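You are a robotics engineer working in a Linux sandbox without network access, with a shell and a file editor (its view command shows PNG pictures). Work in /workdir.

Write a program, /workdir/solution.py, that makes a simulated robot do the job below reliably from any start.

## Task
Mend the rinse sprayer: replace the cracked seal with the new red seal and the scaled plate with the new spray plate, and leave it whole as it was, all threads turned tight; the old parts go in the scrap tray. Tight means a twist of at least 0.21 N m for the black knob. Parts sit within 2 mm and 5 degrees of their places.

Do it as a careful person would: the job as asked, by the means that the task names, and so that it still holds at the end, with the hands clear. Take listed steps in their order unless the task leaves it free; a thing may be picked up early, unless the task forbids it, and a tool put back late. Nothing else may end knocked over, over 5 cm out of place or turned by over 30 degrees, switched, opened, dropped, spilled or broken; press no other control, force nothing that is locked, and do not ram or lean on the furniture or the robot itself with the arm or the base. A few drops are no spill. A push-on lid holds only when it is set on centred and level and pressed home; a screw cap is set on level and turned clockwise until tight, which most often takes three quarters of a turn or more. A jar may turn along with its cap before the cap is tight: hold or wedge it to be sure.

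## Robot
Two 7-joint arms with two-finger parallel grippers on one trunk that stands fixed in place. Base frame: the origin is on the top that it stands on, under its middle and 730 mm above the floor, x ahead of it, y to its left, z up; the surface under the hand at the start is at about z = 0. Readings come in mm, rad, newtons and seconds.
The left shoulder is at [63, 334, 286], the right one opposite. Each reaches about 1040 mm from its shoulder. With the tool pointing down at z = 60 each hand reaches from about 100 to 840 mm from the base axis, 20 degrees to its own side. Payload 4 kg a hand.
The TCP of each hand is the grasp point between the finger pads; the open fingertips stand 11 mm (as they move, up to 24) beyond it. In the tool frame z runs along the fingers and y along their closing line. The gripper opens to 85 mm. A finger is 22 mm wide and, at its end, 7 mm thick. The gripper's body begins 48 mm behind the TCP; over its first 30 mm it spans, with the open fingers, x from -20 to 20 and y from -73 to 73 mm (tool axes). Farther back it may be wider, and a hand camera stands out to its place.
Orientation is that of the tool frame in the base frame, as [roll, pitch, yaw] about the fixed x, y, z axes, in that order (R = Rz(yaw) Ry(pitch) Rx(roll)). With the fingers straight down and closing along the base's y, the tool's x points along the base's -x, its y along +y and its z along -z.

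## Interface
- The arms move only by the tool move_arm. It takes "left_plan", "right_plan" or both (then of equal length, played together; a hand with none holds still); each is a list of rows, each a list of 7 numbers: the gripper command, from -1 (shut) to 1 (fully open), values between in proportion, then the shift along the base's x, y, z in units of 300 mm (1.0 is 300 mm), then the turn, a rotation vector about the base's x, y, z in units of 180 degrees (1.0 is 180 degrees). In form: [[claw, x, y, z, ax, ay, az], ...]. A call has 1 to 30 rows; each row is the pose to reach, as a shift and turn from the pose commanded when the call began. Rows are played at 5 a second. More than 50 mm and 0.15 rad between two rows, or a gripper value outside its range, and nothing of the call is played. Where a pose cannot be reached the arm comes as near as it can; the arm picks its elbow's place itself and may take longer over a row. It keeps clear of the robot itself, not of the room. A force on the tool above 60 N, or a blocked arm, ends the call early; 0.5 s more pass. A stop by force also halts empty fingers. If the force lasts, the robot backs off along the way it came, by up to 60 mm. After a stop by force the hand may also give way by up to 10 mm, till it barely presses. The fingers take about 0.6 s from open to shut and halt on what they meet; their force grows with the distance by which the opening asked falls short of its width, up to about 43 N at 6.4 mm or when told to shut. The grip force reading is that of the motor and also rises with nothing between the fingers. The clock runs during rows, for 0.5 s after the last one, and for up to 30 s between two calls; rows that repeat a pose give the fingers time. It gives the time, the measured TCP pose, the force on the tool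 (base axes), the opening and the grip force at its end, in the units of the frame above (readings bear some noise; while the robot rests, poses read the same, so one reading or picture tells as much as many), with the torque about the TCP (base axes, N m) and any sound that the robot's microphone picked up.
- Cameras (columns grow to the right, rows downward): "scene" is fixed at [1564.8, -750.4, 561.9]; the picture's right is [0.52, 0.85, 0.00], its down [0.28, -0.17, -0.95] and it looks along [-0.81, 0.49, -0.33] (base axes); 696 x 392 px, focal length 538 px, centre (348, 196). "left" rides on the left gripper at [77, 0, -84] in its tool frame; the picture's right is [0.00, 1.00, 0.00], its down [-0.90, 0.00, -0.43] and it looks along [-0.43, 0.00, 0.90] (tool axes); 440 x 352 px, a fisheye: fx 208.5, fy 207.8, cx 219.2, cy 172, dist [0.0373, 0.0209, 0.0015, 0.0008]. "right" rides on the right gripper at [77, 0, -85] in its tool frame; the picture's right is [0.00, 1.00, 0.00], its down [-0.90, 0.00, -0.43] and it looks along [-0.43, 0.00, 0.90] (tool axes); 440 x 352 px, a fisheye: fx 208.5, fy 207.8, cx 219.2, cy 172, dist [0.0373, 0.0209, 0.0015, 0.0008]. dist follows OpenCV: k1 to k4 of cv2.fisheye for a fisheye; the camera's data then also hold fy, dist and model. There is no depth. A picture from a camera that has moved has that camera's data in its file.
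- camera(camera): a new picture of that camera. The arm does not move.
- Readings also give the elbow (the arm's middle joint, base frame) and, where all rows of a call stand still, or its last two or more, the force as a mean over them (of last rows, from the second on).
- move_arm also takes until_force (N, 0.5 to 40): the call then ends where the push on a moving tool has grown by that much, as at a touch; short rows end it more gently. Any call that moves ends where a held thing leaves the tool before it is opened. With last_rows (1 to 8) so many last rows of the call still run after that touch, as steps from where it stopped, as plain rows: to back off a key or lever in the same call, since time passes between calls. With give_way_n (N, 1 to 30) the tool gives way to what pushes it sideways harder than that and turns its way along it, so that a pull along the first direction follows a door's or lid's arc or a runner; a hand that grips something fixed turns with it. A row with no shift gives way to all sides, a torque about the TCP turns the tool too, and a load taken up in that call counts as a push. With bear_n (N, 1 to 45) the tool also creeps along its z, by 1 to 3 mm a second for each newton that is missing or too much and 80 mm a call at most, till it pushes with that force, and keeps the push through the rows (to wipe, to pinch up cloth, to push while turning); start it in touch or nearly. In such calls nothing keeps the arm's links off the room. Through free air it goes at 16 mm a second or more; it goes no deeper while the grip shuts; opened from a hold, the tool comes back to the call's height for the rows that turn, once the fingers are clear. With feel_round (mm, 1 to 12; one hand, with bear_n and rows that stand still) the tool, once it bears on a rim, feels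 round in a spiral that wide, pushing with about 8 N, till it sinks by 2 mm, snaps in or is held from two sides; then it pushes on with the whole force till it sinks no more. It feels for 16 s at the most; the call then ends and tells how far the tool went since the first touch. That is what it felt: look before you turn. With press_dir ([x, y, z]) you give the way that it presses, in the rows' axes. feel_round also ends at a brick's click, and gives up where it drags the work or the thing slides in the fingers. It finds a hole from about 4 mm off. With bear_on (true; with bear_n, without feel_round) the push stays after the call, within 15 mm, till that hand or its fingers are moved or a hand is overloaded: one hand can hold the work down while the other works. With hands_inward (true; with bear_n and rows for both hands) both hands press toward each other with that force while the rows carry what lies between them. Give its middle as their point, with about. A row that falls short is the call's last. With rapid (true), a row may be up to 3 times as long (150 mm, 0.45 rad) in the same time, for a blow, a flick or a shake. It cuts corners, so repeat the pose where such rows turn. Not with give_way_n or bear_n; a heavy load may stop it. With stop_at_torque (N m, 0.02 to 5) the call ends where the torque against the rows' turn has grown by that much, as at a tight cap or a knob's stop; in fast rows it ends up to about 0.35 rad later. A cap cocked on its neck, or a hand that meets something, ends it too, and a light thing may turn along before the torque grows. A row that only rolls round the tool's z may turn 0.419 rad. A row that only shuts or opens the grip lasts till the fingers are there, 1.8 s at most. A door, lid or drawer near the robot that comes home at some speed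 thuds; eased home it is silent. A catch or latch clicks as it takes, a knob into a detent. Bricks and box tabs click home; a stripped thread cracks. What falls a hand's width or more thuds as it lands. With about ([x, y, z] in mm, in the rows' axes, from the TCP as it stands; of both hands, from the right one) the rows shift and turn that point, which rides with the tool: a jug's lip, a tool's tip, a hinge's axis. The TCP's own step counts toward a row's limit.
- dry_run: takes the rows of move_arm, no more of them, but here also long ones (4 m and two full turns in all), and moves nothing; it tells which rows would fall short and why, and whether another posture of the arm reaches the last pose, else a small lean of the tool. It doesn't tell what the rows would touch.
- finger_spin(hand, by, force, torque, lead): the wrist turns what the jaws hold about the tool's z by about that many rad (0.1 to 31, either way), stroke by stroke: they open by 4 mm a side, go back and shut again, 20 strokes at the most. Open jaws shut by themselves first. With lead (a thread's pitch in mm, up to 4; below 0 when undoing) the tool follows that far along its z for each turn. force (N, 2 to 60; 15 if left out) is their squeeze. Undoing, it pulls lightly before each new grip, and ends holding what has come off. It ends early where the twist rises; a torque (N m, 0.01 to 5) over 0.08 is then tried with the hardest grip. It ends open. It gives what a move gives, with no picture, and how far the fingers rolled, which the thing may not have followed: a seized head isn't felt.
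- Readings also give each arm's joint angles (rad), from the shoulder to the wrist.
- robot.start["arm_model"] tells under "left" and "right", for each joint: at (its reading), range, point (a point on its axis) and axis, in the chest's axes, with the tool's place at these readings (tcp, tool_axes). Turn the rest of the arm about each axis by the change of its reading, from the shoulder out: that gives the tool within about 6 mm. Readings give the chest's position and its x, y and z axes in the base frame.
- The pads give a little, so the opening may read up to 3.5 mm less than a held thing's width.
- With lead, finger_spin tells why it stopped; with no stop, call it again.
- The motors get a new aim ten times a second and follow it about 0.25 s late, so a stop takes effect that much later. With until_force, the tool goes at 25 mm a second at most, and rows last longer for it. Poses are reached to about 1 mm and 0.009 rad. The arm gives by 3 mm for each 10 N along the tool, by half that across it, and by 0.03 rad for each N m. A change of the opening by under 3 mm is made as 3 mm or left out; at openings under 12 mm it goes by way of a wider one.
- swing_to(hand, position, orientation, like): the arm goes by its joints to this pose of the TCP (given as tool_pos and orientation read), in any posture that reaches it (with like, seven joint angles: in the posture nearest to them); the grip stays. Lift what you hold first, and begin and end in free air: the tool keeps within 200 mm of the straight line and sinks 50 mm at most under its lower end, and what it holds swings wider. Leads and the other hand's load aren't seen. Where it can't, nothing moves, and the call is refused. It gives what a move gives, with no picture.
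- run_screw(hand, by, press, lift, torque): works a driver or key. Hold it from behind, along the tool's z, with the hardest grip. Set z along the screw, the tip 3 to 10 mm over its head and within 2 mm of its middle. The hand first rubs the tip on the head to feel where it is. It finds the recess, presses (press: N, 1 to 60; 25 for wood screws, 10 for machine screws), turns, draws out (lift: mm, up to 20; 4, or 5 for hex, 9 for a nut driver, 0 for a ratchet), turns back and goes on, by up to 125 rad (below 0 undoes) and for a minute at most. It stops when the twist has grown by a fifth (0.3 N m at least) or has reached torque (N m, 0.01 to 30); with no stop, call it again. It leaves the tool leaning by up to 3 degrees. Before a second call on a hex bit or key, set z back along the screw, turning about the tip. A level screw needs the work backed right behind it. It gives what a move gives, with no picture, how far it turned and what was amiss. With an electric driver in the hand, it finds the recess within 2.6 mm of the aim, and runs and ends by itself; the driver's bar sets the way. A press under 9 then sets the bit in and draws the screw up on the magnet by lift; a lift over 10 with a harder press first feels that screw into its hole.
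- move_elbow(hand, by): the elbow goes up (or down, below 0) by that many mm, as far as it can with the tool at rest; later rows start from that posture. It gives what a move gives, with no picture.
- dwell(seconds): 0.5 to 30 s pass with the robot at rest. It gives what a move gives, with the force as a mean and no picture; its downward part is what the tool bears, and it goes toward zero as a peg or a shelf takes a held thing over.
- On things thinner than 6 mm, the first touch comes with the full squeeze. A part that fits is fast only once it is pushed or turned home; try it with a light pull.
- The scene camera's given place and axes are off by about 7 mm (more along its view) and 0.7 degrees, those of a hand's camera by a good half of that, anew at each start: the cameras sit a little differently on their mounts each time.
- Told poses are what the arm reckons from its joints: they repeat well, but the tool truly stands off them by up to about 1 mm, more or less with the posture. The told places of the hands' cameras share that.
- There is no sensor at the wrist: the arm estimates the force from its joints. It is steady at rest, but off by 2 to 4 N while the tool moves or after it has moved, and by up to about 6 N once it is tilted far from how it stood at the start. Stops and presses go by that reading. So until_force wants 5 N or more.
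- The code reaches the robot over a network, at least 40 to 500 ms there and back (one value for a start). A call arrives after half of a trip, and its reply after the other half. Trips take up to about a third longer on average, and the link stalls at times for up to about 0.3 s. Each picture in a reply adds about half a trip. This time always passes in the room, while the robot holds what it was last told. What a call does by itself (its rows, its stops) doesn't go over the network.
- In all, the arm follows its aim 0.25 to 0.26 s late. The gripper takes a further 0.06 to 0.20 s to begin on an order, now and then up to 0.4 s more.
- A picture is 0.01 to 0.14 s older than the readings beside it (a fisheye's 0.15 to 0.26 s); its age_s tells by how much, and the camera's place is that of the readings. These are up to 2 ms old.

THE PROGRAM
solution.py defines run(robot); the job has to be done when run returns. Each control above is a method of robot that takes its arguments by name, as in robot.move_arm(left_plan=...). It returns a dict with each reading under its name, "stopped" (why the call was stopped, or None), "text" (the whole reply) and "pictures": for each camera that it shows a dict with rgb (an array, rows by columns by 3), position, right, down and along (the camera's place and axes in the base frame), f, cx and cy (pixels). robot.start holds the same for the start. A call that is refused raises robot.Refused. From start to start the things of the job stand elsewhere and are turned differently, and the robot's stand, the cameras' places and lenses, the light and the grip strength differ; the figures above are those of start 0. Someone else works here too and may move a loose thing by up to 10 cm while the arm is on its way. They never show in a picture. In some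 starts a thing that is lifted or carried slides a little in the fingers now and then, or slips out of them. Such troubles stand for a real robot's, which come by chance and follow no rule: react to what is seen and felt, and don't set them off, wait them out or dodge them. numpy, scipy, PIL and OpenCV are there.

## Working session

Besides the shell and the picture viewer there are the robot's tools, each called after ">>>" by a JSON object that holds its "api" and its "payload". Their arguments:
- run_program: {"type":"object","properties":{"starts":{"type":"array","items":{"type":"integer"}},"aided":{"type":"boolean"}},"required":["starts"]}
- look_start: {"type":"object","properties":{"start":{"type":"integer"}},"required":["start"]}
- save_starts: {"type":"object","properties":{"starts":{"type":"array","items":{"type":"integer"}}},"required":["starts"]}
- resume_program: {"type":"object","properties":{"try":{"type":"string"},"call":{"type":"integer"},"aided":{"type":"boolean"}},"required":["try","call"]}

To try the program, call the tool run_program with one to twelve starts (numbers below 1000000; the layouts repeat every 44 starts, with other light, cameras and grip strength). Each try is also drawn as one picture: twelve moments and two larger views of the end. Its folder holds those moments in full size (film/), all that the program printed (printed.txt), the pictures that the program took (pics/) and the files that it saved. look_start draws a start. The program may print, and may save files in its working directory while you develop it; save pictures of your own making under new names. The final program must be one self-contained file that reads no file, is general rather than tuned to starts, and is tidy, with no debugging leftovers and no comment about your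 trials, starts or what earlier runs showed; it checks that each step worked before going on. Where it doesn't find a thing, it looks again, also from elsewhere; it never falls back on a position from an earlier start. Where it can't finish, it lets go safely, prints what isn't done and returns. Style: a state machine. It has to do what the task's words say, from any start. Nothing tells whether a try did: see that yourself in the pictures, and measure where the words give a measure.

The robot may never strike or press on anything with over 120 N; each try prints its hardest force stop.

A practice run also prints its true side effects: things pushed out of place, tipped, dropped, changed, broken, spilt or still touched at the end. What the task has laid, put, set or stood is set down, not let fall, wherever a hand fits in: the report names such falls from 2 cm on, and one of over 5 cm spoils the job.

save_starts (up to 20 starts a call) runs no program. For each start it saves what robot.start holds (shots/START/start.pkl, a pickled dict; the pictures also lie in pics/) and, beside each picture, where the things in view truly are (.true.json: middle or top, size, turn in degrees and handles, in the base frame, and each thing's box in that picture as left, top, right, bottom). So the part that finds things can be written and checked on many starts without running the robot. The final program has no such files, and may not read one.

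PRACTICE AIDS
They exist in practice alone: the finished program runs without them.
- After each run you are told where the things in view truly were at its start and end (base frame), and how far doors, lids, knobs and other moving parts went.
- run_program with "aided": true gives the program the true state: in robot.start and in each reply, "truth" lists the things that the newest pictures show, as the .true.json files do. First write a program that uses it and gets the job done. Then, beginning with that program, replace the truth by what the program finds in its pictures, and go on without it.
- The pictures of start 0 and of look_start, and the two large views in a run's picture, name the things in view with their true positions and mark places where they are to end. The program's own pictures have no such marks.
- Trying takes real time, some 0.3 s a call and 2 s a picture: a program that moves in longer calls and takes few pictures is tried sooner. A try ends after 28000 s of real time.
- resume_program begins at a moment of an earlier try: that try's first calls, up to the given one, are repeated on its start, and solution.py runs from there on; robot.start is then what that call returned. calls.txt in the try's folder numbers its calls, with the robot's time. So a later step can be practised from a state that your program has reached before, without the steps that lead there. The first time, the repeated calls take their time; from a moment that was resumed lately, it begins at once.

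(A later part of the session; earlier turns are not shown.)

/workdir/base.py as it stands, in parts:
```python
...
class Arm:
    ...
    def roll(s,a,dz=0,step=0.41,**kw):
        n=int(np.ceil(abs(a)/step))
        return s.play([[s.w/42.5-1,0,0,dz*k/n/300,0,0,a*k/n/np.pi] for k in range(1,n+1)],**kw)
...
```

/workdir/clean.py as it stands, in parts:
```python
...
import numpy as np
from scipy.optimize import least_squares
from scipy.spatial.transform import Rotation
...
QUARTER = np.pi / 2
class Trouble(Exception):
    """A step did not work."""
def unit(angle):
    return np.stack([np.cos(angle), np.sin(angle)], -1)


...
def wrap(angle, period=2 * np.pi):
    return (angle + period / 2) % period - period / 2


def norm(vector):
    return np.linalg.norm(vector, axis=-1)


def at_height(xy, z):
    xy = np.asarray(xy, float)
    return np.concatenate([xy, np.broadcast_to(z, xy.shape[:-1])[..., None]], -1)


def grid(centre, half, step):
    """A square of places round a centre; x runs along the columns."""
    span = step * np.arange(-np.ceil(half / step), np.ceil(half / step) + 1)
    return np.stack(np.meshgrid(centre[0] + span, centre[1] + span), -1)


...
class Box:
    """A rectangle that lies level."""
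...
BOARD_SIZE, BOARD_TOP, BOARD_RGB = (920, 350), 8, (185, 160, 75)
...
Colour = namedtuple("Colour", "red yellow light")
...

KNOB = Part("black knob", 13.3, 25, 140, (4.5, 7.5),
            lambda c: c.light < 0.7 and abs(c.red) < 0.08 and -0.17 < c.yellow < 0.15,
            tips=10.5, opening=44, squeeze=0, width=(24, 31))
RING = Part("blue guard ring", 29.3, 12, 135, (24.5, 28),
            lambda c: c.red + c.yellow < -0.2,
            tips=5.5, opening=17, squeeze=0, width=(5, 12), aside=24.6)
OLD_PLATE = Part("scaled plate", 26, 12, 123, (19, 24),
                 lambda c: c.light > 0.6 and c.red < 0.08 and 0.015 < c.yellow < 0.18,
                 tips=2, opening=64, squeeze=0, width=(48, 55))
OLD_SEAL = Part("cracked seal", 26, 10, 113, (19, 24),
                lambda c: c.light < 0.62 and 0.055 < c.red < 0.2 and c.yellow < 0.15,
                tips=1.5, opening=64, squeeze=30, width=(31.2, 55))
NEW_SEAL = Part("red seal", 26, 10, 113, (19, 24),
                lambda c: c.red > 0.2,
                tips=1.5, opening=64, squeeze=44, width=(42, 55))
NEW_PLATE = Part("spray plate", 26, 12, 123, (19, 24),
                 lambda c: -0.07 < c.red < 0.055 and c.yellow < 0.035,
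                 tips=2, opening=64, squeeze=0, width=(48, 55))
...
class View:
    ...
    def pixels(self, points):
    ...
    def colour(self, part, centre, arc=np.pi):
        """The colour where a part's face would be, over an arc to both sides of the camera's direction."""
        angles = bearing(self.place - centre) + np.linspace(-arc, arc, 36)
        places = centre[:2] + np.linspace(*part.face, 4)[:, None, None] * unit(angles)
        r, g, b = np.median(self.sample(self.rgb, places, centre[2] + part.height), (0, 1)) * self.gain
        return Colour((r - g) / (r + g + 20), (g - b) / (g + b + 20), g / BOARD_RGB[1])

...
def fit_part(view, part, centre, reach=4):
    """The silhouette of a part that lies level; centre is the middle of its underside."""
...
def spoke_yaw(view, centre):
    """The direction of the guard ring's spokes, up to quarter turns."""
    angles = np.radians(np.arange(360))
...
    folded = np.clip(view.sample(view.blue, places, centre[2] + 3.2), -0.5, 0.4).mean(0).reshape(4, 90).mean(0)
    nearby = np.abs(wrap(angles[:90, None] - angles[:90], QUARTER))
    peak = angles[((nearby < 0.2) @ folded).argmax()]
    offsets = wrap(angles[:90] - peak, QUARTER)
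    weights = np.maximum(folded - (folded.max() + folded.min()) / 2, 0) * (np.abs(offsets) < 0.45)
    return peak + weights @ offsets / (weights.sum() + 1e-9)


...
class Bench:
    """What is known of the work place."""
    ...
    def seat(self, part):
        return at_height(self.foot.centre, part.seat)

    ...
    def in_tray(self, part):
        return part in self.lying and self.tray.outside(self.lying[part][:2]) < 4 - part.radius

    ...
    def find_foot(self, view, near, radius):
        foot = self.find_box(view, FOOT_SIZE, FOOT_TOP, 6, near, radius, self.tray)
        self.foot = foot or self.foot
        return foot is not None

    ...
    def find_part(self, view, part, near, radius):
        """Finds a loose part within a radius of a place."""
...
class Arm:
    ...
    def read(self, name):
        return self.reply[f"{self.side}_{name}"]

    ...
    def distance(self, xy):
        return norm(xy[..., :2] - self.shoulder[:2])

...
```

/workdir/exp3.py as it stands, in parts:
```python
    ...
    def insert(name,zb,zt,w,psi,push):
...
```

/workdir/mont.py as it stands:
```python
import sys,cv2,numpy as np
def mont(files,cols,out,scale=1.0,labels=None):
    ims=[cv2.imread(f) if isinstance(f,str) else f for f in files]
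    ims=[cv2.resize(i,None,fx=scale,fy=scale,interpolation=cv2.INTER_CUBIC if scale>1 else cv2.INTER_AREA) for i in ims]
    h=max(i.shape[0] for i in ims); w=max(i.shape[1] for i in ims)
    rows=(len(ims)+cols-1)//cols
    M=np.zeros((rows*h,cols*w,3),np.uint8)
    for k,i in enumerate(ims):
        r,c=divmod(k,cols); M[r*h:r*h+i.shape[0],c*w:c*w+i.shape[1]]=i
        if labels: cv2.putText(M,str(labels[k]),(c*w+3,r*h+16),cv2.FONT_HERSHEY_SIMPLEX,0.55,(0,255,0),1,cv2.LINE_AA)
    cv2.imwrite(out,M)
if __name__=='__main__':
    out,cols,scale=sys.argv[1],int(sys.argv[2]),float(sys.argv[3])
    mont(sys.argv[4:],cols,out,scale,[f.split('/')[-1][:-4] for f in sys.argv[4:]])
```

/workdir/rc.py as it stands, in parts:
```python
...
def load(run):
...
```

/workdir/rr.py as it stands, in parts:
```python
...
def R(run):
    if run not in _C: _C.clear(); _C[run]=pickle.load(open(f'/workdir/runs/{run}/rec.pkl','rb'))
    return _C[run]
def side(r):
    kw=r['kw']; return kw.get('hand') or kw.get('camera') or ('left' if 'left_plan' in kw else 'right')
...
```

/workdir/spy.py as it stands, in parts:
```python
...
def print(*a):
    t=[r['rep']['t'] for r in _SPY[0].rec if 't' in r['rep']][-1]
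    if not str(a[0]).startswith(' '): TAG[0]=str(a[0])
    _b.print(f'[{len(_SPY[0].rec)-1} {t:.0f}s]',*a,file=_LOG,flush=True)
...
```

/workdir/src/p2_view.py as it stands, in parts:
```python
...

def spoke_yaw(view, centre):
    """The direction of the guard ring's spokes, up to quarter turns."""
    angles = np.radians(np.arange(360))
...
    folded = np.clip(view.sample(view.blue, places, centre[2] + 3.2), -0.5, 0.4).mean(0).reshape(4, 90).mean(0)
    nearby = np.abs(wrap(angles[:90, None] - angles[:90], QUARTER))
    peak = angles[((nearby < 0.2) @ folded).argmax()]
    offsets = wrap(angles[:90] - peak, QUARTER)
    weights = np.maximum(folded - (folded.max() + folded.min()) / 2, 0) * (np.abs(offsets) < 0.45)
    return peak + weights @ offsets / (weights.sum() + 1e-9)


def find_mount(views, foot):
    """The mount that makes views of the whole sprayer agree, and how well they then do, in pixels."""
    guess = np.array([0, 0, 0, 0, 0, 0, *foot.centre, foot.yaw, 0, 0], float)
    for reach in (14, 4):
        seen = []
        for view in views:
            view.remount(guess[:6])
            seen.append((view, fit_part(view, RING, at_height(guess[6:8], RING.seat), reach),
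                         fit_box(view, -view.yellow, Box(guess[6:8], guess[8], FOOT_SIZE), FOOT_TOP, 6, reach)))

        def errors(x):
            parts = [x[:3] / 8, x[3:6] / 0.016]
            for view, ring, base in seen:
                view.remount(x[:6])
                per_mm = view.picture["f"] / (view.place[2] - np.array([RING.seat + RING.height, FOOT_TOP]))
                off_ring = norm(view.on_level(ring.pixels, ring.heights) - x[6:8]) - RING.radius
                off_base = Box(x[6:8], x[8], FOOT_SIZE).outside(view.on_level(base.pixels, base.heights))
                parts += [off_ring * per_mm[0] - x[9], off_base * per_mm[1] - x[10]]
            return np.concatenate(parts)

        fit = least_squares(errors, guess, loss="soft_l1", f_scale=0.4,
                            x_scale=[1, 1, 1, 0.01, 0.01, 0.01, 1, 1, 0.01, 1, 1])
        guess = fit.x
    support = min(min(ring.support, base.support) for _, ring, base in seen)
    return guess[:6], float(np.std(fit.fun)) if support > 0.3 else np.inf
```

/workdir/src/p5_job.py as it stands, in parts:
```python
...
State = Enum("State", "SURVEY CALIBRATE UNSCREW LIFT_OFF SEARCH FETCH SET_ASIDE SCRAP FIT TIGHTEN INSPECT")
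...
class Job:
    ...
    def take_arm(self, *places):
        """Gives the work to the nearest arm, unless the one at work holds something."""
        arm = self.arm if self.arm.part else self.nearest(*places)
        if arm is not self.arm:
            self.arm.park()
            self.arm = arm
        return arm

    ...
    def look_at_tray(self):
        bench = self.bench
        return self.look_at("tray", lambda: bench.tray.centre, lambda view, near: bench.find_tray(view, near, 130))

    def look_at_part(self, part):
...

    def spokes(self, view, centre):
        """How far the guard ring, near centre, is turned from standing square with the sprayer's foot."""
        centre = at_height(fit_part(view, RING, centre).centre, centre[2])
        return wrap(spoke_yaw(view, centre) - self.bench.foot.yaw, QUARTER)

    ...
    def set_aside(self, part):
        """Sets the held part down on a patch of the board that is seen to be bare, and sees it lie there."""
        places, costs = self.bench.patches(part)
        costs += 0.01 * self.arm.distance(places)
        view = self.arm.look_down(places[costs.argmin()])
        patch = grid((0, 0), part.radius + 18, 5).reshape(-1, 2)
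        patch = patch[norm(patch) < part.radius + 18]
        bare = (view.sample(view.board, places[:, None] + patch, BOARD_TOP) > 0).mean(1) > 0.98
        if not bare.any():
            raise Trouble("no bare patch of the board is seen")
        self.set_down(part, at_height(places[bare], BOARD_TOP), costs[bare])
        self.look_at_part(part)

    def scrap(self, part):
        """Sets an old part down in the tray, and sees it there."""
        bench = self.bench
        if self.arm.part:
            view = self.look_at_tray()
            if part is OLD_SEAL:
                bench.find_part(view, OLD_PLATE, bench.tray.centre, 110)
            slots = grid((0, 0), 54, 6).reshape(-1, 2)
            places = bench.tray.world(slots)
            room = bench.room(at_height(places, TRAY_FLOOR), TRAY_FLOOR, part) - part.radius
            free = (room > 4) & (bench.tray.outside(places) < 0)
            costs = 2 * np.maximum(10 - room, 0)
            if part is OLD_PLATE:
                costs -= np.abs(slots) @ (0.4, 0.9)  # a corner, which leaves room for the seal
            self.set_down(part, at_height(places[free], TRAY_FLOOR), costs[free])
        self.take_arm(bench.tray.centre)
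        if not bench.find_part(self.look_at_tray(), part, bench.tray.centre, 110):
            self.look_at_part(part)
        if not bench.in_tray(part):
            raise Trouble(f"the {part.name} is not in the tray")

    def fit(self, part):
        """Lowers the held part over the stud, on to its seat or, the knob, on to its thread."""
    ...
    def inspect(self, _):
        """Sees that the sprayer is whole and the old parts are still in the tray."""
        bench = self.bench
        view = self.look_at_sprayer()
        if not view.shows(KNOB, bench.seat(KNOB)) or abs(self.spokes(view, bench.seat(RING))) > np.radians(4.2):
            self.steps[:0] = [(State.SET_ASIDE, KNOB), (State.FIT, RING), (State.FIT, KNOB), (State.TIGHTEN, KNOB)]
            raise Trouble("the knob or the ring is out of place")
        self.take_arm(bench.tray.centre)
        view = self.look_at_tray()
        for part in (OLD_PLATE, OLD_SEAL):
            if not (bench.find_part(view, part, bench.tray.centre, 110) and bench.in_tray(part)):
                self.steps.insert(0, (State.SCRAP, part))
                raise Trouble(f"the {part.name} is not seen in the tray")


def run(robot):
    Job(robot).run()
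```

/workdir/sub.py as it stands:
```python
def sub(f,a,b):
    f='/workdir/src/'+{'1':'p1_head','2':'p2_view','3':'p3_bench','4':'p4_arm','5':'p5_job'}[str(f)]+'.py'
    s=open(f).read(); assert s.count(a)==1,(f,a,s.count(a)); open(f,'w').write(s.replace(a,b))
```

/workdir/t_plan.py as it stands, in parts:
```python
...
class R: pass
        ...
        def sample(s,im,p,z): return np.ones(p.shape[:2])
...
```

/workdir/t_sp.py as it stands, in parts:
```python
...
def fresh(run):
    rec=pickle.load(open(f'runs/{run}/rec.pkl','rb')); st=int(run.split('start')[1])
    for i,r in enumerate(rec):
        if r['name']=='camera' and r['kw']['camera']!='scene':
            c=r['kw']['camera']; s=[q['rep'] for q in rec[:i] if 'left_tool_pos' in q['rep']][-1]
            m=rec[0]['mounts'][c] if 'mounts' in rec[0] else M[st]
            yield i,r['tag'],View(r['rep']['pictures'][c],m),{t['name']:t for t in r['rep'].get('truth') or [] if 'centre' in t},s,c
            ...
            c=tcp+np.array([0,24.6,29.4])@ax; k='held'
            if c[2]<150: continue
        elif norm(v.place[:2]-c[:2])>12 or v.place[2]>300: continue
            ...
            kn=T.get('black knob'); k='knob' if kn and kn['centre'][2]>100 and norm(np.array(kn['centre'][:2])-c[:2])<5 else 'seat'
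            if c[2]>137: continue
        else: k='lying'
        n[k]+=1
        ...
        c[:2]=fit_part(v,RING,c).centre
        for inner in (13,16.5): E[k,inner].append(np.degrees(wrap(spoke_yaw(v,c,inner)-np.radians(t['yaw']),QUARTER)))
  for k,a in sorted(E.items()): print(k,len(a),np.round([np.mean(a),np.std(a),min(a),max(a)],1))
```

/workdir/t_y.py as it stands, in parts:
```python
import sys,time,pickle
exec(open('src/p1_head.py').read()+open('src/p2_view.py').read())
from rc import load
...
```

View /workdir/v/a.png

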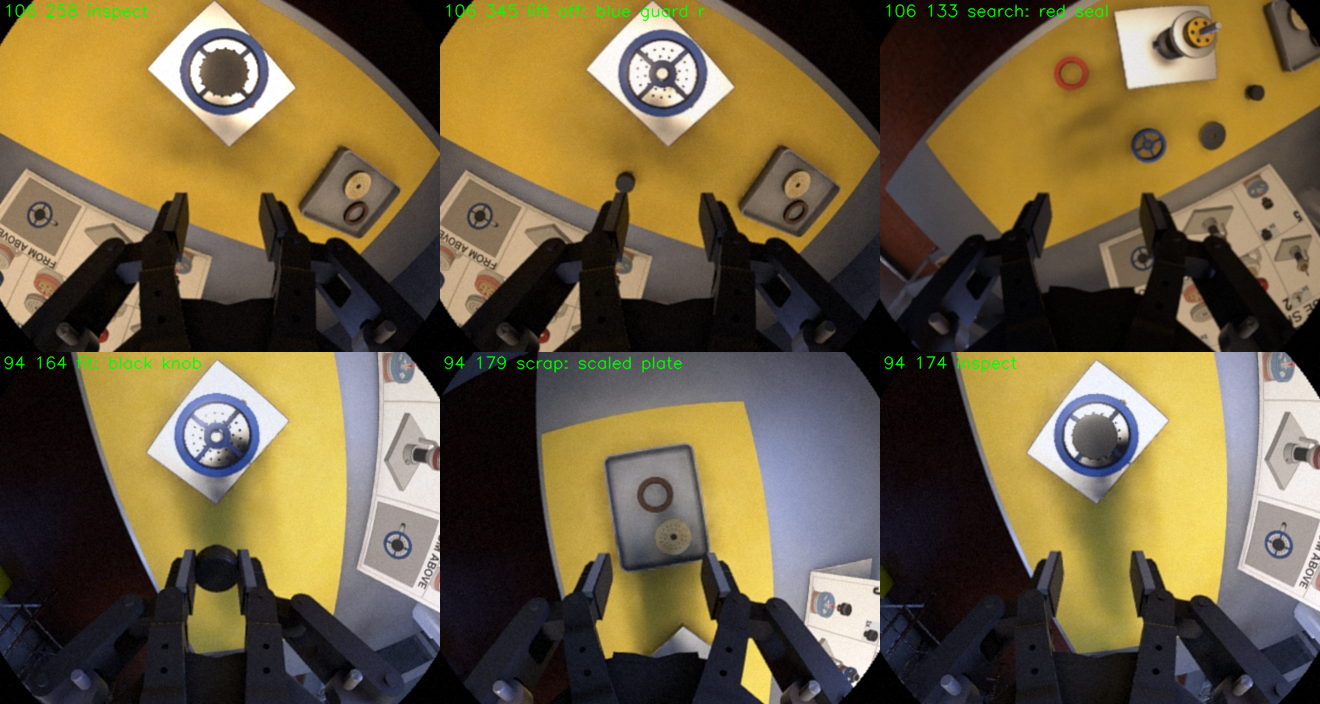

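```bash
cd /workdir && cat > t_c2.py <<'E'
from t_sp import *
N={p.name:p for p in(KNOB,RING,OLD_PLATE,OLD_SEAL,NEW_SEAL,NEW_PLATE)}
D=collections.defaultdict(list); SP=[]
for f in sorted(glob.glob('runs/01[1-9]*/rec.pkl')+glob.glob('runs/0[2-9]*/rec.pkl')):
    run=f.split('/')[1]; n=collections.Counter()
    for i,tag,v,T,s,h in fresh(run):
        if not 270<v.place[2]<345: continue
        tcp=np.array(s[h+'_tool_pos']); sp=T.get('rinse sprayer')
        if sp and norm(v.place[:2]-sp['centre'][:2])<12:
            st=[(t['centre'][2],k) for k,t in T.items() if k in N and t['centre'][2]>100 and norm(np.array(t['centre'][:2])-sp['centre'][:2])<6]
            top=max(st)[1] if st else 'none'
            n[top]+=1
            if n[top]<4:
                for p in N.values(): D['stud',top,p.name].append((*v.colour(p,at_height(sp['centre'][:2],p.seat)),run,i))
                if top=='black knob' and 'blue guard ring' in T:
                    c=at_height(sp['centre'][:2],135); c[:2]=fit_part(v,RING,c).centre
                    SP.append((round(float(np.degrees(wrap(spoke_yaw(v,c)-np.radians(T['blue guard ring']['yaw']),QUARTER))),1),run[-3:],i))
        for k,t in T.items():
            if k in N and t['centre'][2]<45 and t['tilt']%180<5 and norm(v.place[:2]-t['centre'][:2])<100:
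                c=np.array(t['centre'],float)-[0,0,N[k].height/2]
                if v.sample(v.free,grid(c,30,5),c[2]).min()<1 or (sp and norm(c[:2]-sp['centre'][:2])<110): continue
                n[k,1]+=1
                if n[k,1]<6: D['lying',k,k].append((*v.colour(N[k],c),run,i))
pickle.dump(dict(D),open('/tmp/col.pkl','wb'))
for (w,top,p),a in sorted(D.items()):
    x=np.array([r[:3] for r in a]); ok=np.array([bool(N[p].looks(Colour(*r[:3]))) for r in a])
    if top==p or ok.any(): print(w,top[-11:],'as',p[-11:],len(a),'ok',ok.sum(),' | '.join(' '.join('%.2f'%q for q in np.percentile(x[:,j],[0,50,100])) for j in range(3)),[(r[3][-3:],r[4]) for r,o in zip(a,ok) if not o][:2] if top==p else '')
print(sorted(SP)[:4],sorted(SP)[-4:])
E
python3 t_c2.py
```

```text
lying black knob as black knob 57 ok 57 -0.05 -0.00 0.02 | -0.12 -0.04 -0.01 | 0.10 0.50 0.65 []
lying  guard ring as  guard ring 47 ok 46 -0.14 -0.10 -0.06 | -0.28 -0.23 -0.13 | 0.42 0.53 0.66 [('t47', 90)]
lying racked seal as racked seal 37 ok 37 0.07 0.10 0.12 | -0.02 0.03 0.13 | 0.21 0.34 0.38 []
lying red seal as red seal 63 ok 63 0.30 0.36 0.39 | 0.03 0.06 0.09 | 0.29 0.43 0.53 []
lying caled plate as caled plate 62 ok 61 -0.04 0.04 0.05 | -0.11 0.08 0.11 | 0.66 0.97 1.06 [('t56', 169)]
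lying spray plate as spray plate 58 ok 58 -0.06 -0.00 0.01 | -0.15 -0.05 -0.01 | 0.77 1.44 2.09 []
stud black knob as black knob 67 ok 67 -0.01 -0.00 0.02 | -0.09 -0.05 -0.01 | 0.29 0.46 0.67 []
stud black knob as  guard ring 67 ok 67 -0.15 -0.12 -0.08 | -0.35 -0.28 -0.23 | 0.41 0.57 0.70 
stud black knob as spray plate 67 ok 64 -0.01 0.03 0.06 | -0.07 -0.01 0.05 | 0.30 0.41 0.52 
stud  guard ring as black knob 81 ok 8 -0.14 -0.08 0.02 | -0.31 -0.22 -0.12 | 0.34 0.52 1.05 
stud  guard ring as  guard ring 81 ok 81 -0.16 -0.12 -0.03 | -0.33 -0.27 -0.20 | 0.50 0.59 0.81 []
stud  guard ring as racked seal 81 ok 4 -0.05 0.03 0.06 | -0.15 -0.02 0.07 | 0.41 0.57 1.87 
stud  guard ring as spray plate 81 ok 78 -0.05 0.00 0.06 | -0.14 -0.03 0.05 | 0.36 0.52 1.77 
stud racked seal as  guard ring 40 ok 1 -0.06 -0.01 0.03 | -0.15 -0.05 0.02 | 1.16 1.50 1.98 
stud racked seal as racked seal 40 ok 40 0.07 0.10 0.12 | 0.01 0.03 0.08 | 0.33 0.38 0.46 []
stud none as  guard ring 58 ok 3 -0.06 -0.01 0.04 | -0.15 -0.06 0.03 | 1.14 1.52 1.85 
stud none as caled plate 58 ok 3 -0.06 -0.01 0.04 | -0.15 -0.05 0.03 | 1.13 1.49 1.82 
stud none as spray plate 58 ok 58 -0.06 -0.01 0.04 | -0.15 -0.05 0.03 | 1.13 1.49 1.82 
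stud red seal as  guard ring 46 ok 2 -0.06 -0.01 0.01 | -0.15 -0.06 0.01 | 1.15 1.53 1.86 
stud red seal as red seal 46 ok 46 0.28 0.32 0.35 | -0.01 0.02 0.08 | 0.38 0.47 0.58 []
stud caled plate as black knob 46 ok 9 -0.25 0.03 0.05 | -0.36 0.06 0.10 | 0.34 0.74 0.93 
stud caled plate as  guard ring 46 ok 2 -0.08 -0.01 0.02 | -0.23 -0.04 0.02 | 0.67 1.43 1.93 
stud caled plate as caled plate 46 ok 43 -0.19 0.03 0.04 | -0.29 0.06 0.09 | 0.40 0.88 1.02 [('t56', 69), ('t56', 80)]
stud caled plate as spray plate 46 ok 1 -0.19 0.03 0.04 | -0.29 0.06 0.09 | 0.40 0.88 1.02 
stud spray plate as  guard ring 45 ok 2 -0.06 -0.01 0.03 | -0.15 -0.06 -0.02 | 1.09 1.54 1.97 
stud spray plate as spray plate 45 ok 45 -0.06 -0.01 0.03 | -0.15 -0.06 -0.02 | 1.05 1.54 1.97 []
[(-0.9, 't49', 6), (-0.7, 't49', 12), (-0.6, 't94', 8), (-0.5, 't93', 10)] [(0.7, 't90', 18), (0.8, 't92', 10), (0.8, 't92', 18), (1.0, 't88', 8)]
```

```bash
cd /workdir && cat > /tmp/t5.py <<'E'
from t_sp import *
D=pickle.load(open('/tmp/col.pkl','rb'))
print([np.round(r[:3],2).tolist()+[r[3][-3:],r[4]] for r in D['stud','blue guard ring','black knob'] if KNOB.looks(Colour(*r[:3]))])
for i,tag,v,T,s,h in fresh('014_start106'):
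    if i in(258,320,388):
        b=Bench(); c=np.array(T['rinse sprayer']['centre'][:2],float); b.board=Box(np.array([493.,-84]),np.radians(89),BOARD_SIZE)
        b.find_foot(v,c,130); f=fit_part(v,RING,b.seat(RING))
        print(i,b.foot.centre-c,np.degrees(b.foot.yaw),np.round(v.colour(KNOB,b.seat(KNOB)),2),f.centre-c,np.degrees(spoke_yaw(v,at_height(f.centre,135))))
E
python3 - < /tmp/t5.py
```

```text
[[-0.05, -0.13, 0.67, 't50', 190], [-0.03, -0.17, 0.46, 't54', 190], [-0.03, -0.12, 0.68, 't92', 203], [-0.04, -0.17, 0.57, 't94', 153], [-0.03, -0.16, 0.59, 't94', 164], [-0.04, -0.16, 0.68, 't96', 251], [-0.02, -0.13, 0.51, 't98', 153], [0.02, -0.12, 0.52, 't98', 164]]
258 [ 0.36732603 -1.00828871] 69.39160353682696 [ 0.01 -0.06  0.47] [ 0.947939   -1.11552701] 51.70496089926998
320 [ 0.45678261 -1.34586468] 69.34794914049004 [ 0.02 -0.06  0.46] [ 0.39369882 -1.69736203] 51.09433470305152
388 [ 0.54430034 -1.53393424] 69.30578734958263 [ 0.01 -0.07  0.46] [ 0.29913082 -2.40700072] 51.19960680932953
```

```bash
cd /workdir && python3 - <<'E'
from sub import sub
sub(1,'25, 140, (4.5, 7.5),','25, 140, (0.5, 3),')
sub(1,'lambda c: c.red + c.yellow < -0.2,','lambda c: c.light < 0.95 and c.red + c.yellow < -0.19,')
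sub(2,'''    places = centre[:2] + np.linspace(13, 20, 8)[:, None, None] * unit(angles)
    folded = np.clip(view.sample(view.blue, places, centre[2] + 3.2), -0.5, 0.4).mean(0).reshape(4, 90).mean(0)
''','''    wall = view.sample(view.tone, centre[:2] + 26 * unit(angles[None]), centre[2] + RING.height)
    inside = view.sample(view.tone, centre[:2] + np.linspace(13, 20, 8)[:, None, None] * unit(angles), centre[2] + 3.2)
    folded = -np.minimum(norm(inside - np.median(wall, (0, 1))), 1.5).mean(0).reshape(4, 90).mean(0)
''')
s=open('t_sp.py').read()
s=s.replace("        for inner in (13,16.5): E[k,inner].append(np.degrees(wrap(spoke_yaw(v,c,inner)-np.radians(t['yaw']),QUARTER)))","        E[k].append((np.degrees(wrap(spoke_yaw(v,c)-np.radians(t['yaw']),QUARTER)),run[-3:],i))")
s=s.replace("            if c[2]<150: continue","            if c[2]<150 or norm(c[:2]-t['centre'][:2])>10: continue")
s=s.replace("            if c[2]>137: continue","            if c[2]>137: continue\n            k+=' new' if T.get('spray plate',{'centre':[0,0,0]})['centre'][2]>100 else ' old'")
s=s.replace("print(k,len(a),np.round([np.mean(a),np.std(a),min(a),max(a)],1))","x=[r[0] for r in a]; print(k,len(a),np.round([np.mean(x),np.std(x),min(x),max(x)],1),max(a,key=lambda r:abs(r[0]))[1:])")
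open('t_sp.py','w').write(s)
E
python3 t_sp.py & python3 t_c2.py | grep -E "as (black knob| guard ring)" | cut -c1-200; wait
```

```text
held 38 [-0.1  1.5 -5.7  2.5] ('t98', 48)
knob new 19 [ 1.   1.9 -0.7  6.7] ('t89', 266)
knob old 72 [ -2.3  10.5 -44.6  37.9] ('t90', 18)
lying 38 [ 0.1  0.4 -0.9  0.8] ('t56', 169)
seat new 42 [ 0.1  0.5 -1.1  1.4] ('t77', 205)
seat old 46 [ 0.   0.5 -0.9  1.2] ('t88', 41)
lying black knob as black knob 57 ok 57 -0.06 -0.00 0.02 | -0.11 -0.04 -0.01 | 0.11 0.50 0.65 []
lying  guard ring as  guard ring 47 ok 47 -0.14 -0.10 -0.06 | -0.28 -0.23 -0.13 | 0.42 0.53 0.66 []
stud black knob as black knob 67 ok 67 -0.02 -0.00 0.02 | -0.09 -0.05 -0.03 | 0.26 0.46 0.67 []
stud black knob as  guard ring 67 ok 67 -0.15 -0.12 -0.08 | -0.35 -0.28 -0.23 | 0.41 0.57 0.70 
stud  guard ring as  guard ring 81 ok 81 -0.16 -0.12 -0.03 | -0.33 -0.27 -0.20 | 0.50 0.59 0.81 []
stud caled plate as  guard ring 46 ok 1 -0.08 -0.01 0.02 | -0.23 -0.04 0.02 | 0.67 1.43 1.93 
```

```bash
cd /workdir && cat > /tmp/t6.py <<'E'
from t_sp import *
S=[]
for f in sorted(glob.glob('runs/01[1-9]*/rec.pkl')):
    run=f.split('/')[1]; n=collections.Counter()
    for i,tag,v,T,s,h in fresh(run):
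        t=T.get('blue guard ring')
        if not t or t['tilt']>8: continue
        c=np.array(t['centre'],float)-[0,0,6]; tcp=np.array(s[h+'_tool_pos']); held=s[h+'_gripper_force']>5 and s[h+'_grip_width']<12
        if held:
            ax=Rotation.from_euler('xyz',s[h+'_orientation']).as_matrix().T
            c=tcp+np.array([0,24.6,29.4])@ax; k='held'
            if c[2]<150 or norm(c[:2]-t['centre'][:2])>10: continue
        elif norm(v.place[:2]-c[:2])>12 or v.place[2]>300: continue
        elif c[2]>100:
            kn=T.get('black knob'); k='knob' if kn and kn['centre'][2]>100 and norm(np.array(kn['centre'][:2])-c[:2])<5 else 'seat'
            if c[2]>137: continue
            k+=' new' if T.get('spray plate',{'centre':[0,0,0]})['centre'][2]>100 else ' old'
        else: k='lying'
        n[k]+=1
        if n[k]>3: continue
        c[:2]=fit_part(v,RING,c).centre
        angles=np.radians(np.arange(360))
        wall=np.median(v.sample(v.rgb,c[:2]+26*unit(angles[None]),c[2]+12),(0,1))
        S.append((k,run[-3:],i,np.radians(t['yaw']),wall,v.sample(v.rgb,c[:2]+np.arange(13,22.)[:,None,None]*unit(angles),c[2]+3.2)))
pickle.dump(S,open('/tmp/sp.pkl','wb'))
ims=[cv2.resize(np.roll(x[5],-int(np.degrees(x[3]))+45,1)[...,::-1],(1080,45),interpolation=cv2.INTER_NEAREST) for x in S if x[0]=='knob new'][::2]+[cv2.resize(np.roll(x[5],-int(np.degrees(x[3]))+45,1)[...,::-1],(1080,45),interpolation=cv2.INTER_NEAREST) for x in S if x[0]=='held'][-4:]
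cv2.imwrite('v/a.png',np.vstack([np.vstack([a,np.zeros((3,1080,3))]) for a in ims]).astype(np.uint8))
E
python3 - < /tmp/t6.py
```

```text
(no output)
```

View /workdir/v/a.png

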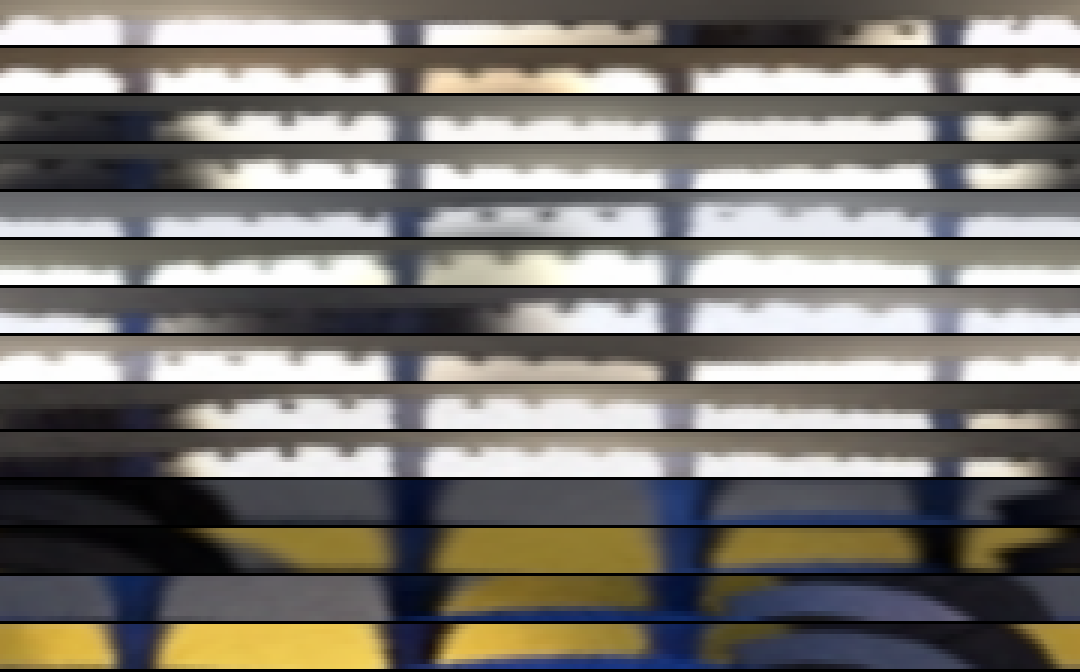

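```bash
cd /workdir && cat > /tmp/t7.py <<'E'
from t_sp import *
from scipy import ndimage as ni
S=pickle.load(open('/tmp/sp.pkl','rb')); angles=np.radians(np.arange(90))
def est(f):
    nearby=np.abs(wrap(angles[:,None]-angles,QUARTER)); peak=angles[((nearby<0.12)@f).argmax()]; off=wrap(angles-peak,QUARTER)
    w=np.maximum(f-(f.max()+f.min())/2,0)*(np.abs(off)<0.3); return peak+w@off/(w.sum()+1e-9)
tone=lambda x:np.log(x+20)
sig={'tone':lambda w,x:-norm(tone(x)-tone(w)),'rgb':lambda w,x:-norm(x-w),'dark':lambda w,x:-x[...,0],'ldark':lambda w,x:-tone(x)[...,0]}
for sn,s in sig.items():
  for mode in('hat','hatmed','med'):
    E=collections.defaultdict(list)
    for k,run,i,yaw,w,x in S:
        y=s(w,x)[:8]
        if mode!='med': y=ni.white_tophat(y,(1,31),mode='wrap')
        y=y.mean(0).reshape(4,90); f=y.mean(0) if mode=='hat' else np.median(y,0)
        E[k].append(np.degrees(wrap(est(f)-yaw,QUARTER)))
    print(f'{sn:5} {mode:6}',*[f'{k}: {np.std(a):.1f}/{np.abs(a).max():.1f}' for k,a in sorted(E.items())])
E
python3 - < /tmp/t7.py
```

```text
tone  hat    held: 1.6/5.3 knob new: 0.5/1.2 knob old: 0.5/1.2 lying: 0.4/0.9 seat new: 0.5/1.5 seat old: 0.4/1.2
tone  hatmed held: 2.1/5.9 knob new: 0.5/1.0 knob old: 0.6/1.5 lying: 0.4/1.3 seat new: 0.6/2.2 seat old: 0.5/1.1
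tone  med    held: 1.7/5.9 knob new: 0.4/0.8 knob old: 13.9/43.4 lying: 0.4/1.1 seat new: 0.6/2.2 seat old: 0.5/1.2
rgb   hat    held: 1.4/5.0 knob new: 0.5/1.0 knob old: 0.4/0.9 lying: 0.4/0.8 seat new: 0.4/1.2 seat old: 0.4/1.2
rgb   hatmed held: 1.8/5.0 knob new: 0.4/0.9 knob old: 0.5/1.2 lying: 0.4/0.9 seat new: 0.6/2.4 seat old: 0.4/1.1
rgb   med    held: 1.6/5.0 knob new: 0.4/0.9 knob old: 6.7/41.9 lying: 0.4/1.1 seat new: 0.5/2.0 seat old: 0.5/1.2
dark  hat    held: 0.7/2.8 knob new: 0.3/0.6 knob old: 0.5/1.3 lying: 0.4/0.9 seat new: 0.4/0.8 seat old: 0.4/1.1
dark  hatmed held: 2.0/8.9 knob new: 0.3/0.8 knob old: 0.6/1.5 lying: 0.5/1.1 seat new: 0.5/1.3 seat old: 0.5/1.4
dark  med    held: 1.7/4.6 knob new: 0.4/0.7 knob old: 0.9/2.8 lying: 0.5/1.5 seat new: 0.4/1.1 seat old: 0.5/1.2
ldark hat    held: 0.8/3.4 knob new: 0.3/0.6 knob old: 0.6/1.5 lying: 0.4/0.9 seat new: 0.4/0.8 seat old: 0.4/1.0
ldark hatmed held: 1.9/8.2 knob new: 0.3/0.8 knob old: 0.7/1.8 lying: 0.5/1.2 seat new: 0.5/1.2 seat old: 0.5/1.0
ldark med    held: 1.4/4.2 knob new: 0.4/0.7 knob old: 0.9/2.5 lying: 0.5/1.5 seat new: 0.4/1.2 seat old: 0.5/1.2
```

```bash
cd /workdir && python3 - <<'E'
from sub import sub
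s=open('src/p2_view.py').read()
a=s.index('def spoke_yaw'); b=s.index('def find_mount')
s=s[:a]+'''def spoke_yaw(view, centre):
    """The direction of the guard ring's spokes, up to quarter turns: four narrow streaks with little red."""
    angles = np.radians(np.arange(360))
    places = centre[:2] + np.arange(13, 21)[:, None, None] * unit(angles)
    streaks = black_tophat(view.sample(view.rgb[..., 0], places, centre[2] + 3.2), (1, 31), mode="wrap")
    folded, angles = streaks.mean(0).reshape(4, 90).mean(0), angles[:90]
    peak = angles[((np.abs(wrap(angles[:, None] - angles, QUARTER)) < 0.12) @ folded).argmax()]
    offsets = wrap(angles - peak, QUARTER)
    weights = np.maximum(folded - (folded.max() + folded.min()) / 2, 0) * (np.abs(offsets) < 0.3)
    return peak + weights @ offsets / (weights.sum() + 1e-9)


'''+s[b:]
open('src/p2_view.py','w').write(s)
sub(1,'from scipy.optimize','from scipy.ndimage import black_tophat\nfrom scipy.optimize')
sub(5,'''        costs += 0.01 * self.arm.distance(places)
''','''        costs += 0.01 * self.arm.distance(places) + np.maximum(np.abs(self.arm.distance(places) - 475) - 165, 0)
''')
sub(5,'''        self.take_arm(bench.tray.centre)
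        if not bench.find_part(self.look_at_tray(), part, bench.tray.centre, 110):
            self.look_at_part(part)
        if not bench.in_tray(part):
            raise Trouble(f"the {part.name} is not in the tray")
''','''        self.look_in_tray(part)
''')
sub(5,'''    def spokes(self, view, centre):''','''    def look_in_tray(self, part):
        """Sees that a part lies in the tray."""
        bench = self.bench
        self.take_arm(bench.tray.centre)
        if not bench.find_part(self.look_at_tray(), part, bench.tray.centre, 110):
            self.look_at_part(part)
        if not bench.in_tray(part):
            raise Trouble(f"the {part.name} is not in the tray")

    def spokes(self, view, centre):''')
sub(5,'''        self.take_arm(bench.tray.centre)
        view = self.look_at_tray()
        for part in (OLD_PLATE, OLD_SEAL):
            if not (bench.find_part(view, part, bench.tray.centre, 110) and bench.in_tray(part)):
                self.steps.insert(0, (State.SCRAP, part))
                raise Trouble(f"the {part.name} is not seen in the tray")
''','''        for part in (OLD_PLATE, OLD_SEAL):
            try:
                self.look_in_tray(part)
            except Trouble:
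                self.steps.insert(0, (State.SCRAP, part))
                raise
''')
E
cat > slips.py <<'E'
from rr import *
import glob
for f in sorted(glob.glob('runs/0*/rec.pkl')):
    run=f.split('/')[1]
    if run<sys.argv[1]: continue
    rec=R(run)
    for i,r in enumerate(rec):
        rep=r['rep']
        if 'left the tool' in (rep.get('stopped') or ''):
            h=side(r); p=[q['rep'] for q in rec[:i] if h+'_tool_pos' in q['rep']][-1]
            T0={t['name']:t for t in p.get('truth') or [] if 'centre' in t}
            if not T0: print(run,i,r['tag'][:24],p[h+'_tool_pos'],rep[h+'_tool_pos']); continue
            n=min((n for n in T0 if n.split()[-1] in('seal','plate','ring','knob')),key=lambda n:np.linalg.norm(np.array(T0[n]['centre'])-p[h+'_tool_pos']+[0,0,17]))
            t=[t for q in rec[i+1:i+25] for t in q['rep'].get('truth') or [] if t['name']==n][:1]
            print(run[1:3],run[9:],i,r['tag'][:9],n,'z',round(p[h+'_tool_pos'][2]),round(rep[h+'_tool_pos'][2]),'g',p[h+'_gripper_force'],*[(x['centre'],x['tilt']) for x in t],'off',*[round(float(np.hypot(*(np.array(x['centre'])-rep[h+'_tool_pos'])[:2]))) for x in t])
E
python3 slips.py 0
```

```text
11 49 182 over blue blue guard ring z 188 180 g 2.6 ([448.0, 2.0, 141.0], 1) off 1
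11 52 127 near red  red seal z 32 62 g 3.1 ([541.0, 260.0, 13.0], 0) off 1
11 56 67 top blue  blue guard ring z 208 201 g 9.2 ([423.0, 106.0, 164.0], 62) off 9
11 56 154 held spra spray plate z 205 205 g 47.3 ([477.0, 137.0, 26.0], 149) off 107
11 56 176 near blue blue guard ring z 52 59 g 14.6 ([464.0, -180.0, 30.0], 0) off 4
12 45 62 lifted blue guard ring z 206 204 g 37.3 ([335.0, 304.0, 14.0], 0) off 99
12 77 44 scene black knob z 207 205 g 41.6 ([491.0, -147.0, 21.0], 59) off 54
13 47 85 scrap: sc scaled plate z 205 205 g 37.3 ([424.0, -19.0, 26.0], 0) off 40
14 103 64 lift off: scaled plate z 146 178 g 48.1 ([554.0, -174.0, 129.0], 0) off 2
14 106 122 fit: red  red seal z 204 205 g 1.6 ([593.0, 51.0, 13.0], 0) off 39
14 106 143 fetch: re red seal z 32 66 g 2.8 ([594.0, 50.0, 13.0], 0) off 1
14 106 171 set aside red seal z 47 31 g 2.2 ([572.0, 75.0, 13.0], 0) off 1
14 88 191 fetch: re red seal z 33 35 g 0.0 ([809.0, -125.0, 48.0], 0) off 3
14 88 339 set aside red seal z 49 33 g 2.5 ([808.0, -125.0, 13.0], 0) off 2
14 88 392 fetch: re red seal z 33 34 g 0.1 ([810.0, -126.0, 48.0], 0) off 4
14 88 420 set aside red seal z 49 33 g 2.0 ([809.0, -125.0, 13.0], 0) off 3
14 88 474 fetch: re red seal z 35 69 g 2.8 ([809.0, -126.0, 45.0], 1) off 3
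14 88 582 set aside red seal z 49 33 g 1.8 ([808.0, -126.0, 13.0], 0) off 2
14 88 643 set aside red seal z 50 33 g 2.5 ([808.0, -125.0, 13.0], 0) off 2
14 88 804 fetch: re red seal z 49 33 g 2.2 ([809.0, -126.0, 13.0], 0) off 3
14 89 104 fetch: re red seal z 32 67 g 2.7 ([590.0, 109.0, 13.0], 0) off 3
14 89 128 set aside red seal z 48 31 g 3.6 ([541.0, 100.0, 13.0], 0) off 1
14 89 164 fit: spra spray plate z 205 205 g 43.3 ([490.0, 210.0, 14.0], 0) off 36
14 90 121 fetch: re red seal z 32 32 g 0.0 ([586.0, 273.0, 48.0], 0) off 0
14 91 137 fetch: re red seal z 32 67 g 3.2 ([361.0, 42.0, 13.0], 0) off 1
14 92 124 set aside red seal z 57 34 g 2.4 ([461.0, -90.0, 13.0], 0) off 2
14 96 79 lift off: scaled plate z 146 176 g 41.1 ([478.0, -14.0, 129.0], 0) off 2
14 96 110 scrap: cr cracked seal z 205 204 g 13.2 ([370.0, -241.0, 13.0], 180) off 53
14 96 167 fetch: sp spray plate z 31 67 g 40.7 ([397.0, 258.0, 14.0], 0) off 3
```

```bash
cd /workdir && python3 rr.py 012_start77 43 50 knob | cut -c1-200; python3 rr.py 011_start56 66 70 ring | cut -c1-200; python3 - <<'E'
from rr import *
def crop(run,i,name,half=45):
    rec=R(run)
    for j in range(i,len(rec)):
        r=rec[j]
        if r['name']=='camera' and r['kw']['camera']!='scene':
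            t=[t for t in r['rep']['truth'] if t['name']==name and 'box' in t]
            if t: yield j,r,t[0]
for run,i,n in(('012_start77',44,'black knob'),('011_start56',67,'blue guard ring'),('011_start56',154,'spray plate')):
    print([(j,t['centre'],t['tilt'],t['box']) for j,r,t in list(crop(run,i,n))[:4]])
E
python3 - <<'E'
from rr import *
r=R('012_start77'); print([ {k:v for k,v in t.items()} for t in r[46]['rep']['truth'] if 'knob' in t['name']])
E
```

```text
43 move_a r n30 t126 p[494.3,-194,206.6] F[1,0,0.1] w27.6 g41.6  |knob[495,-194,185] y-8.0 t0
44 move_a r n5 t127 p[483.1,-200.5,205.2] F[1.2,1.6,0.9] w0.0 g33.8 row 3 (right hand): the held thing left the tool; the comman HEARD thud |knob[483,-151,22] y153.0 t72
45 move_a r n3 t128 p[474.6,-205.5,87.5] F[1.2,0.5,0] w0.0 g33.7  |knob[491,-147,21] y102.0 t59
46 camera |knob[491,-147,21] y102.0 t59
47 move_a r n2 t129 p[475.1,-204.8,49.2] F[1.8,-0.4,0.6] w0.0 g33.2  |knob[491,-147,21] y102.0 t59
48 move_a r n12 until=6 t132 p[475.4,-204.2,35.7] F[0.7,0.9,1.3] w0.0 g33.5  |knob[491,-147,21] y102.0 t59
49 move_a r n2 t133 p[475.4,-204,35.7] F[0.3,-0.5,0.6] w44.9 g0.0  |knob[491,-147,21] y102.0 t59
50 move_a r n1 t134 p[475.4,-204,61] F[0.9,-0.4,-0.8] w44.9 g0.1  |knob[491,-147,21] y102.0 t59
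66 move_a l n4 t156 p[420.3,97.7,208.3] F[0.3,1,0.7] w37.2 g9.2  |ring[420,98,183] y116.0 t1
67 move_a l n1 t157 p[420.1,97.7,201.1] F[-0.8,1.2,1.6] w35.6 g0.0 row 1 (left hand): the held thing left the tool; the command |ring[423,109,163] y124.0 t66
68 move_a l n2 t158 p[354.5,138.6,204.4] F[-1.1,1.6,1.3] w35.6 g0.1  |ring[423,106,164] y124.0 t62
69 camera |ring[423,106,164] y124.0 t62
70 move_a l n12 t161 p[500.9,224.6,205.4] F[-0.4,0.2,-0.1] w35.6 g0.0  |ring[423,106,164] y124.0 t62
[]
[]
[]
[{'name': 'black knob', 'centre': [491.0, -147.0, 21.0], 'size': [28.0, 28.0, 25.0], 'yaw': 102.0, 'tilt': 59, 'foot_top_z': [2.0, 39.0]}]
```

```bash
cd /workdir && cat >> rr.py <<'E'
E
cat > crops.py <<'E'
from t_sp import *
from mont import mont
def crops(items,half=40,scale=3,cols=6,out='v/a.png'):
    """items: (run, call, thing name)"""
    ims=[];lab=[]; cache={}
    for run,call,name in items:
        if run not in cache: cache={run:list(fresh(run))}
        i,tag,v,T,s,h=[x for x in cache[run] if x[0]>=call and name in x[3]][0]
        px=v.pixels(np.array(T[name]['centre'],float))
        im=cv2.getRectSubPix(v.picture['rgb'],(2*half,2*half),tuple(map(float,px)))
        ims.append(cv2.resize(im[...,::-1],None,fx=scale,fy=scale,interpolation=cv2.INTER_CUBIC)); lab.append(f"{run[9:]} {i} t{T[name]['tilt']}")
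    mont(ims,cols,out,1.0,lab)
E
python3 - <<'E'
from crops import *
K,Rg,P='black knob','blue guard ring','spray plate'
crops([('012_start77',46,K),('012_start77',52,K),('011_start56',69,Rg),('011_start56',157,P),('011_start56',165,P),('011_start56',169,P),('014_start90',38,K),('014_start90',186,K),('014_start90',55,Rg),('014_start90',140,P),('014_start90',147,P),('014_start96',177,P)],half=36)
E
```

```text
(no output)
```

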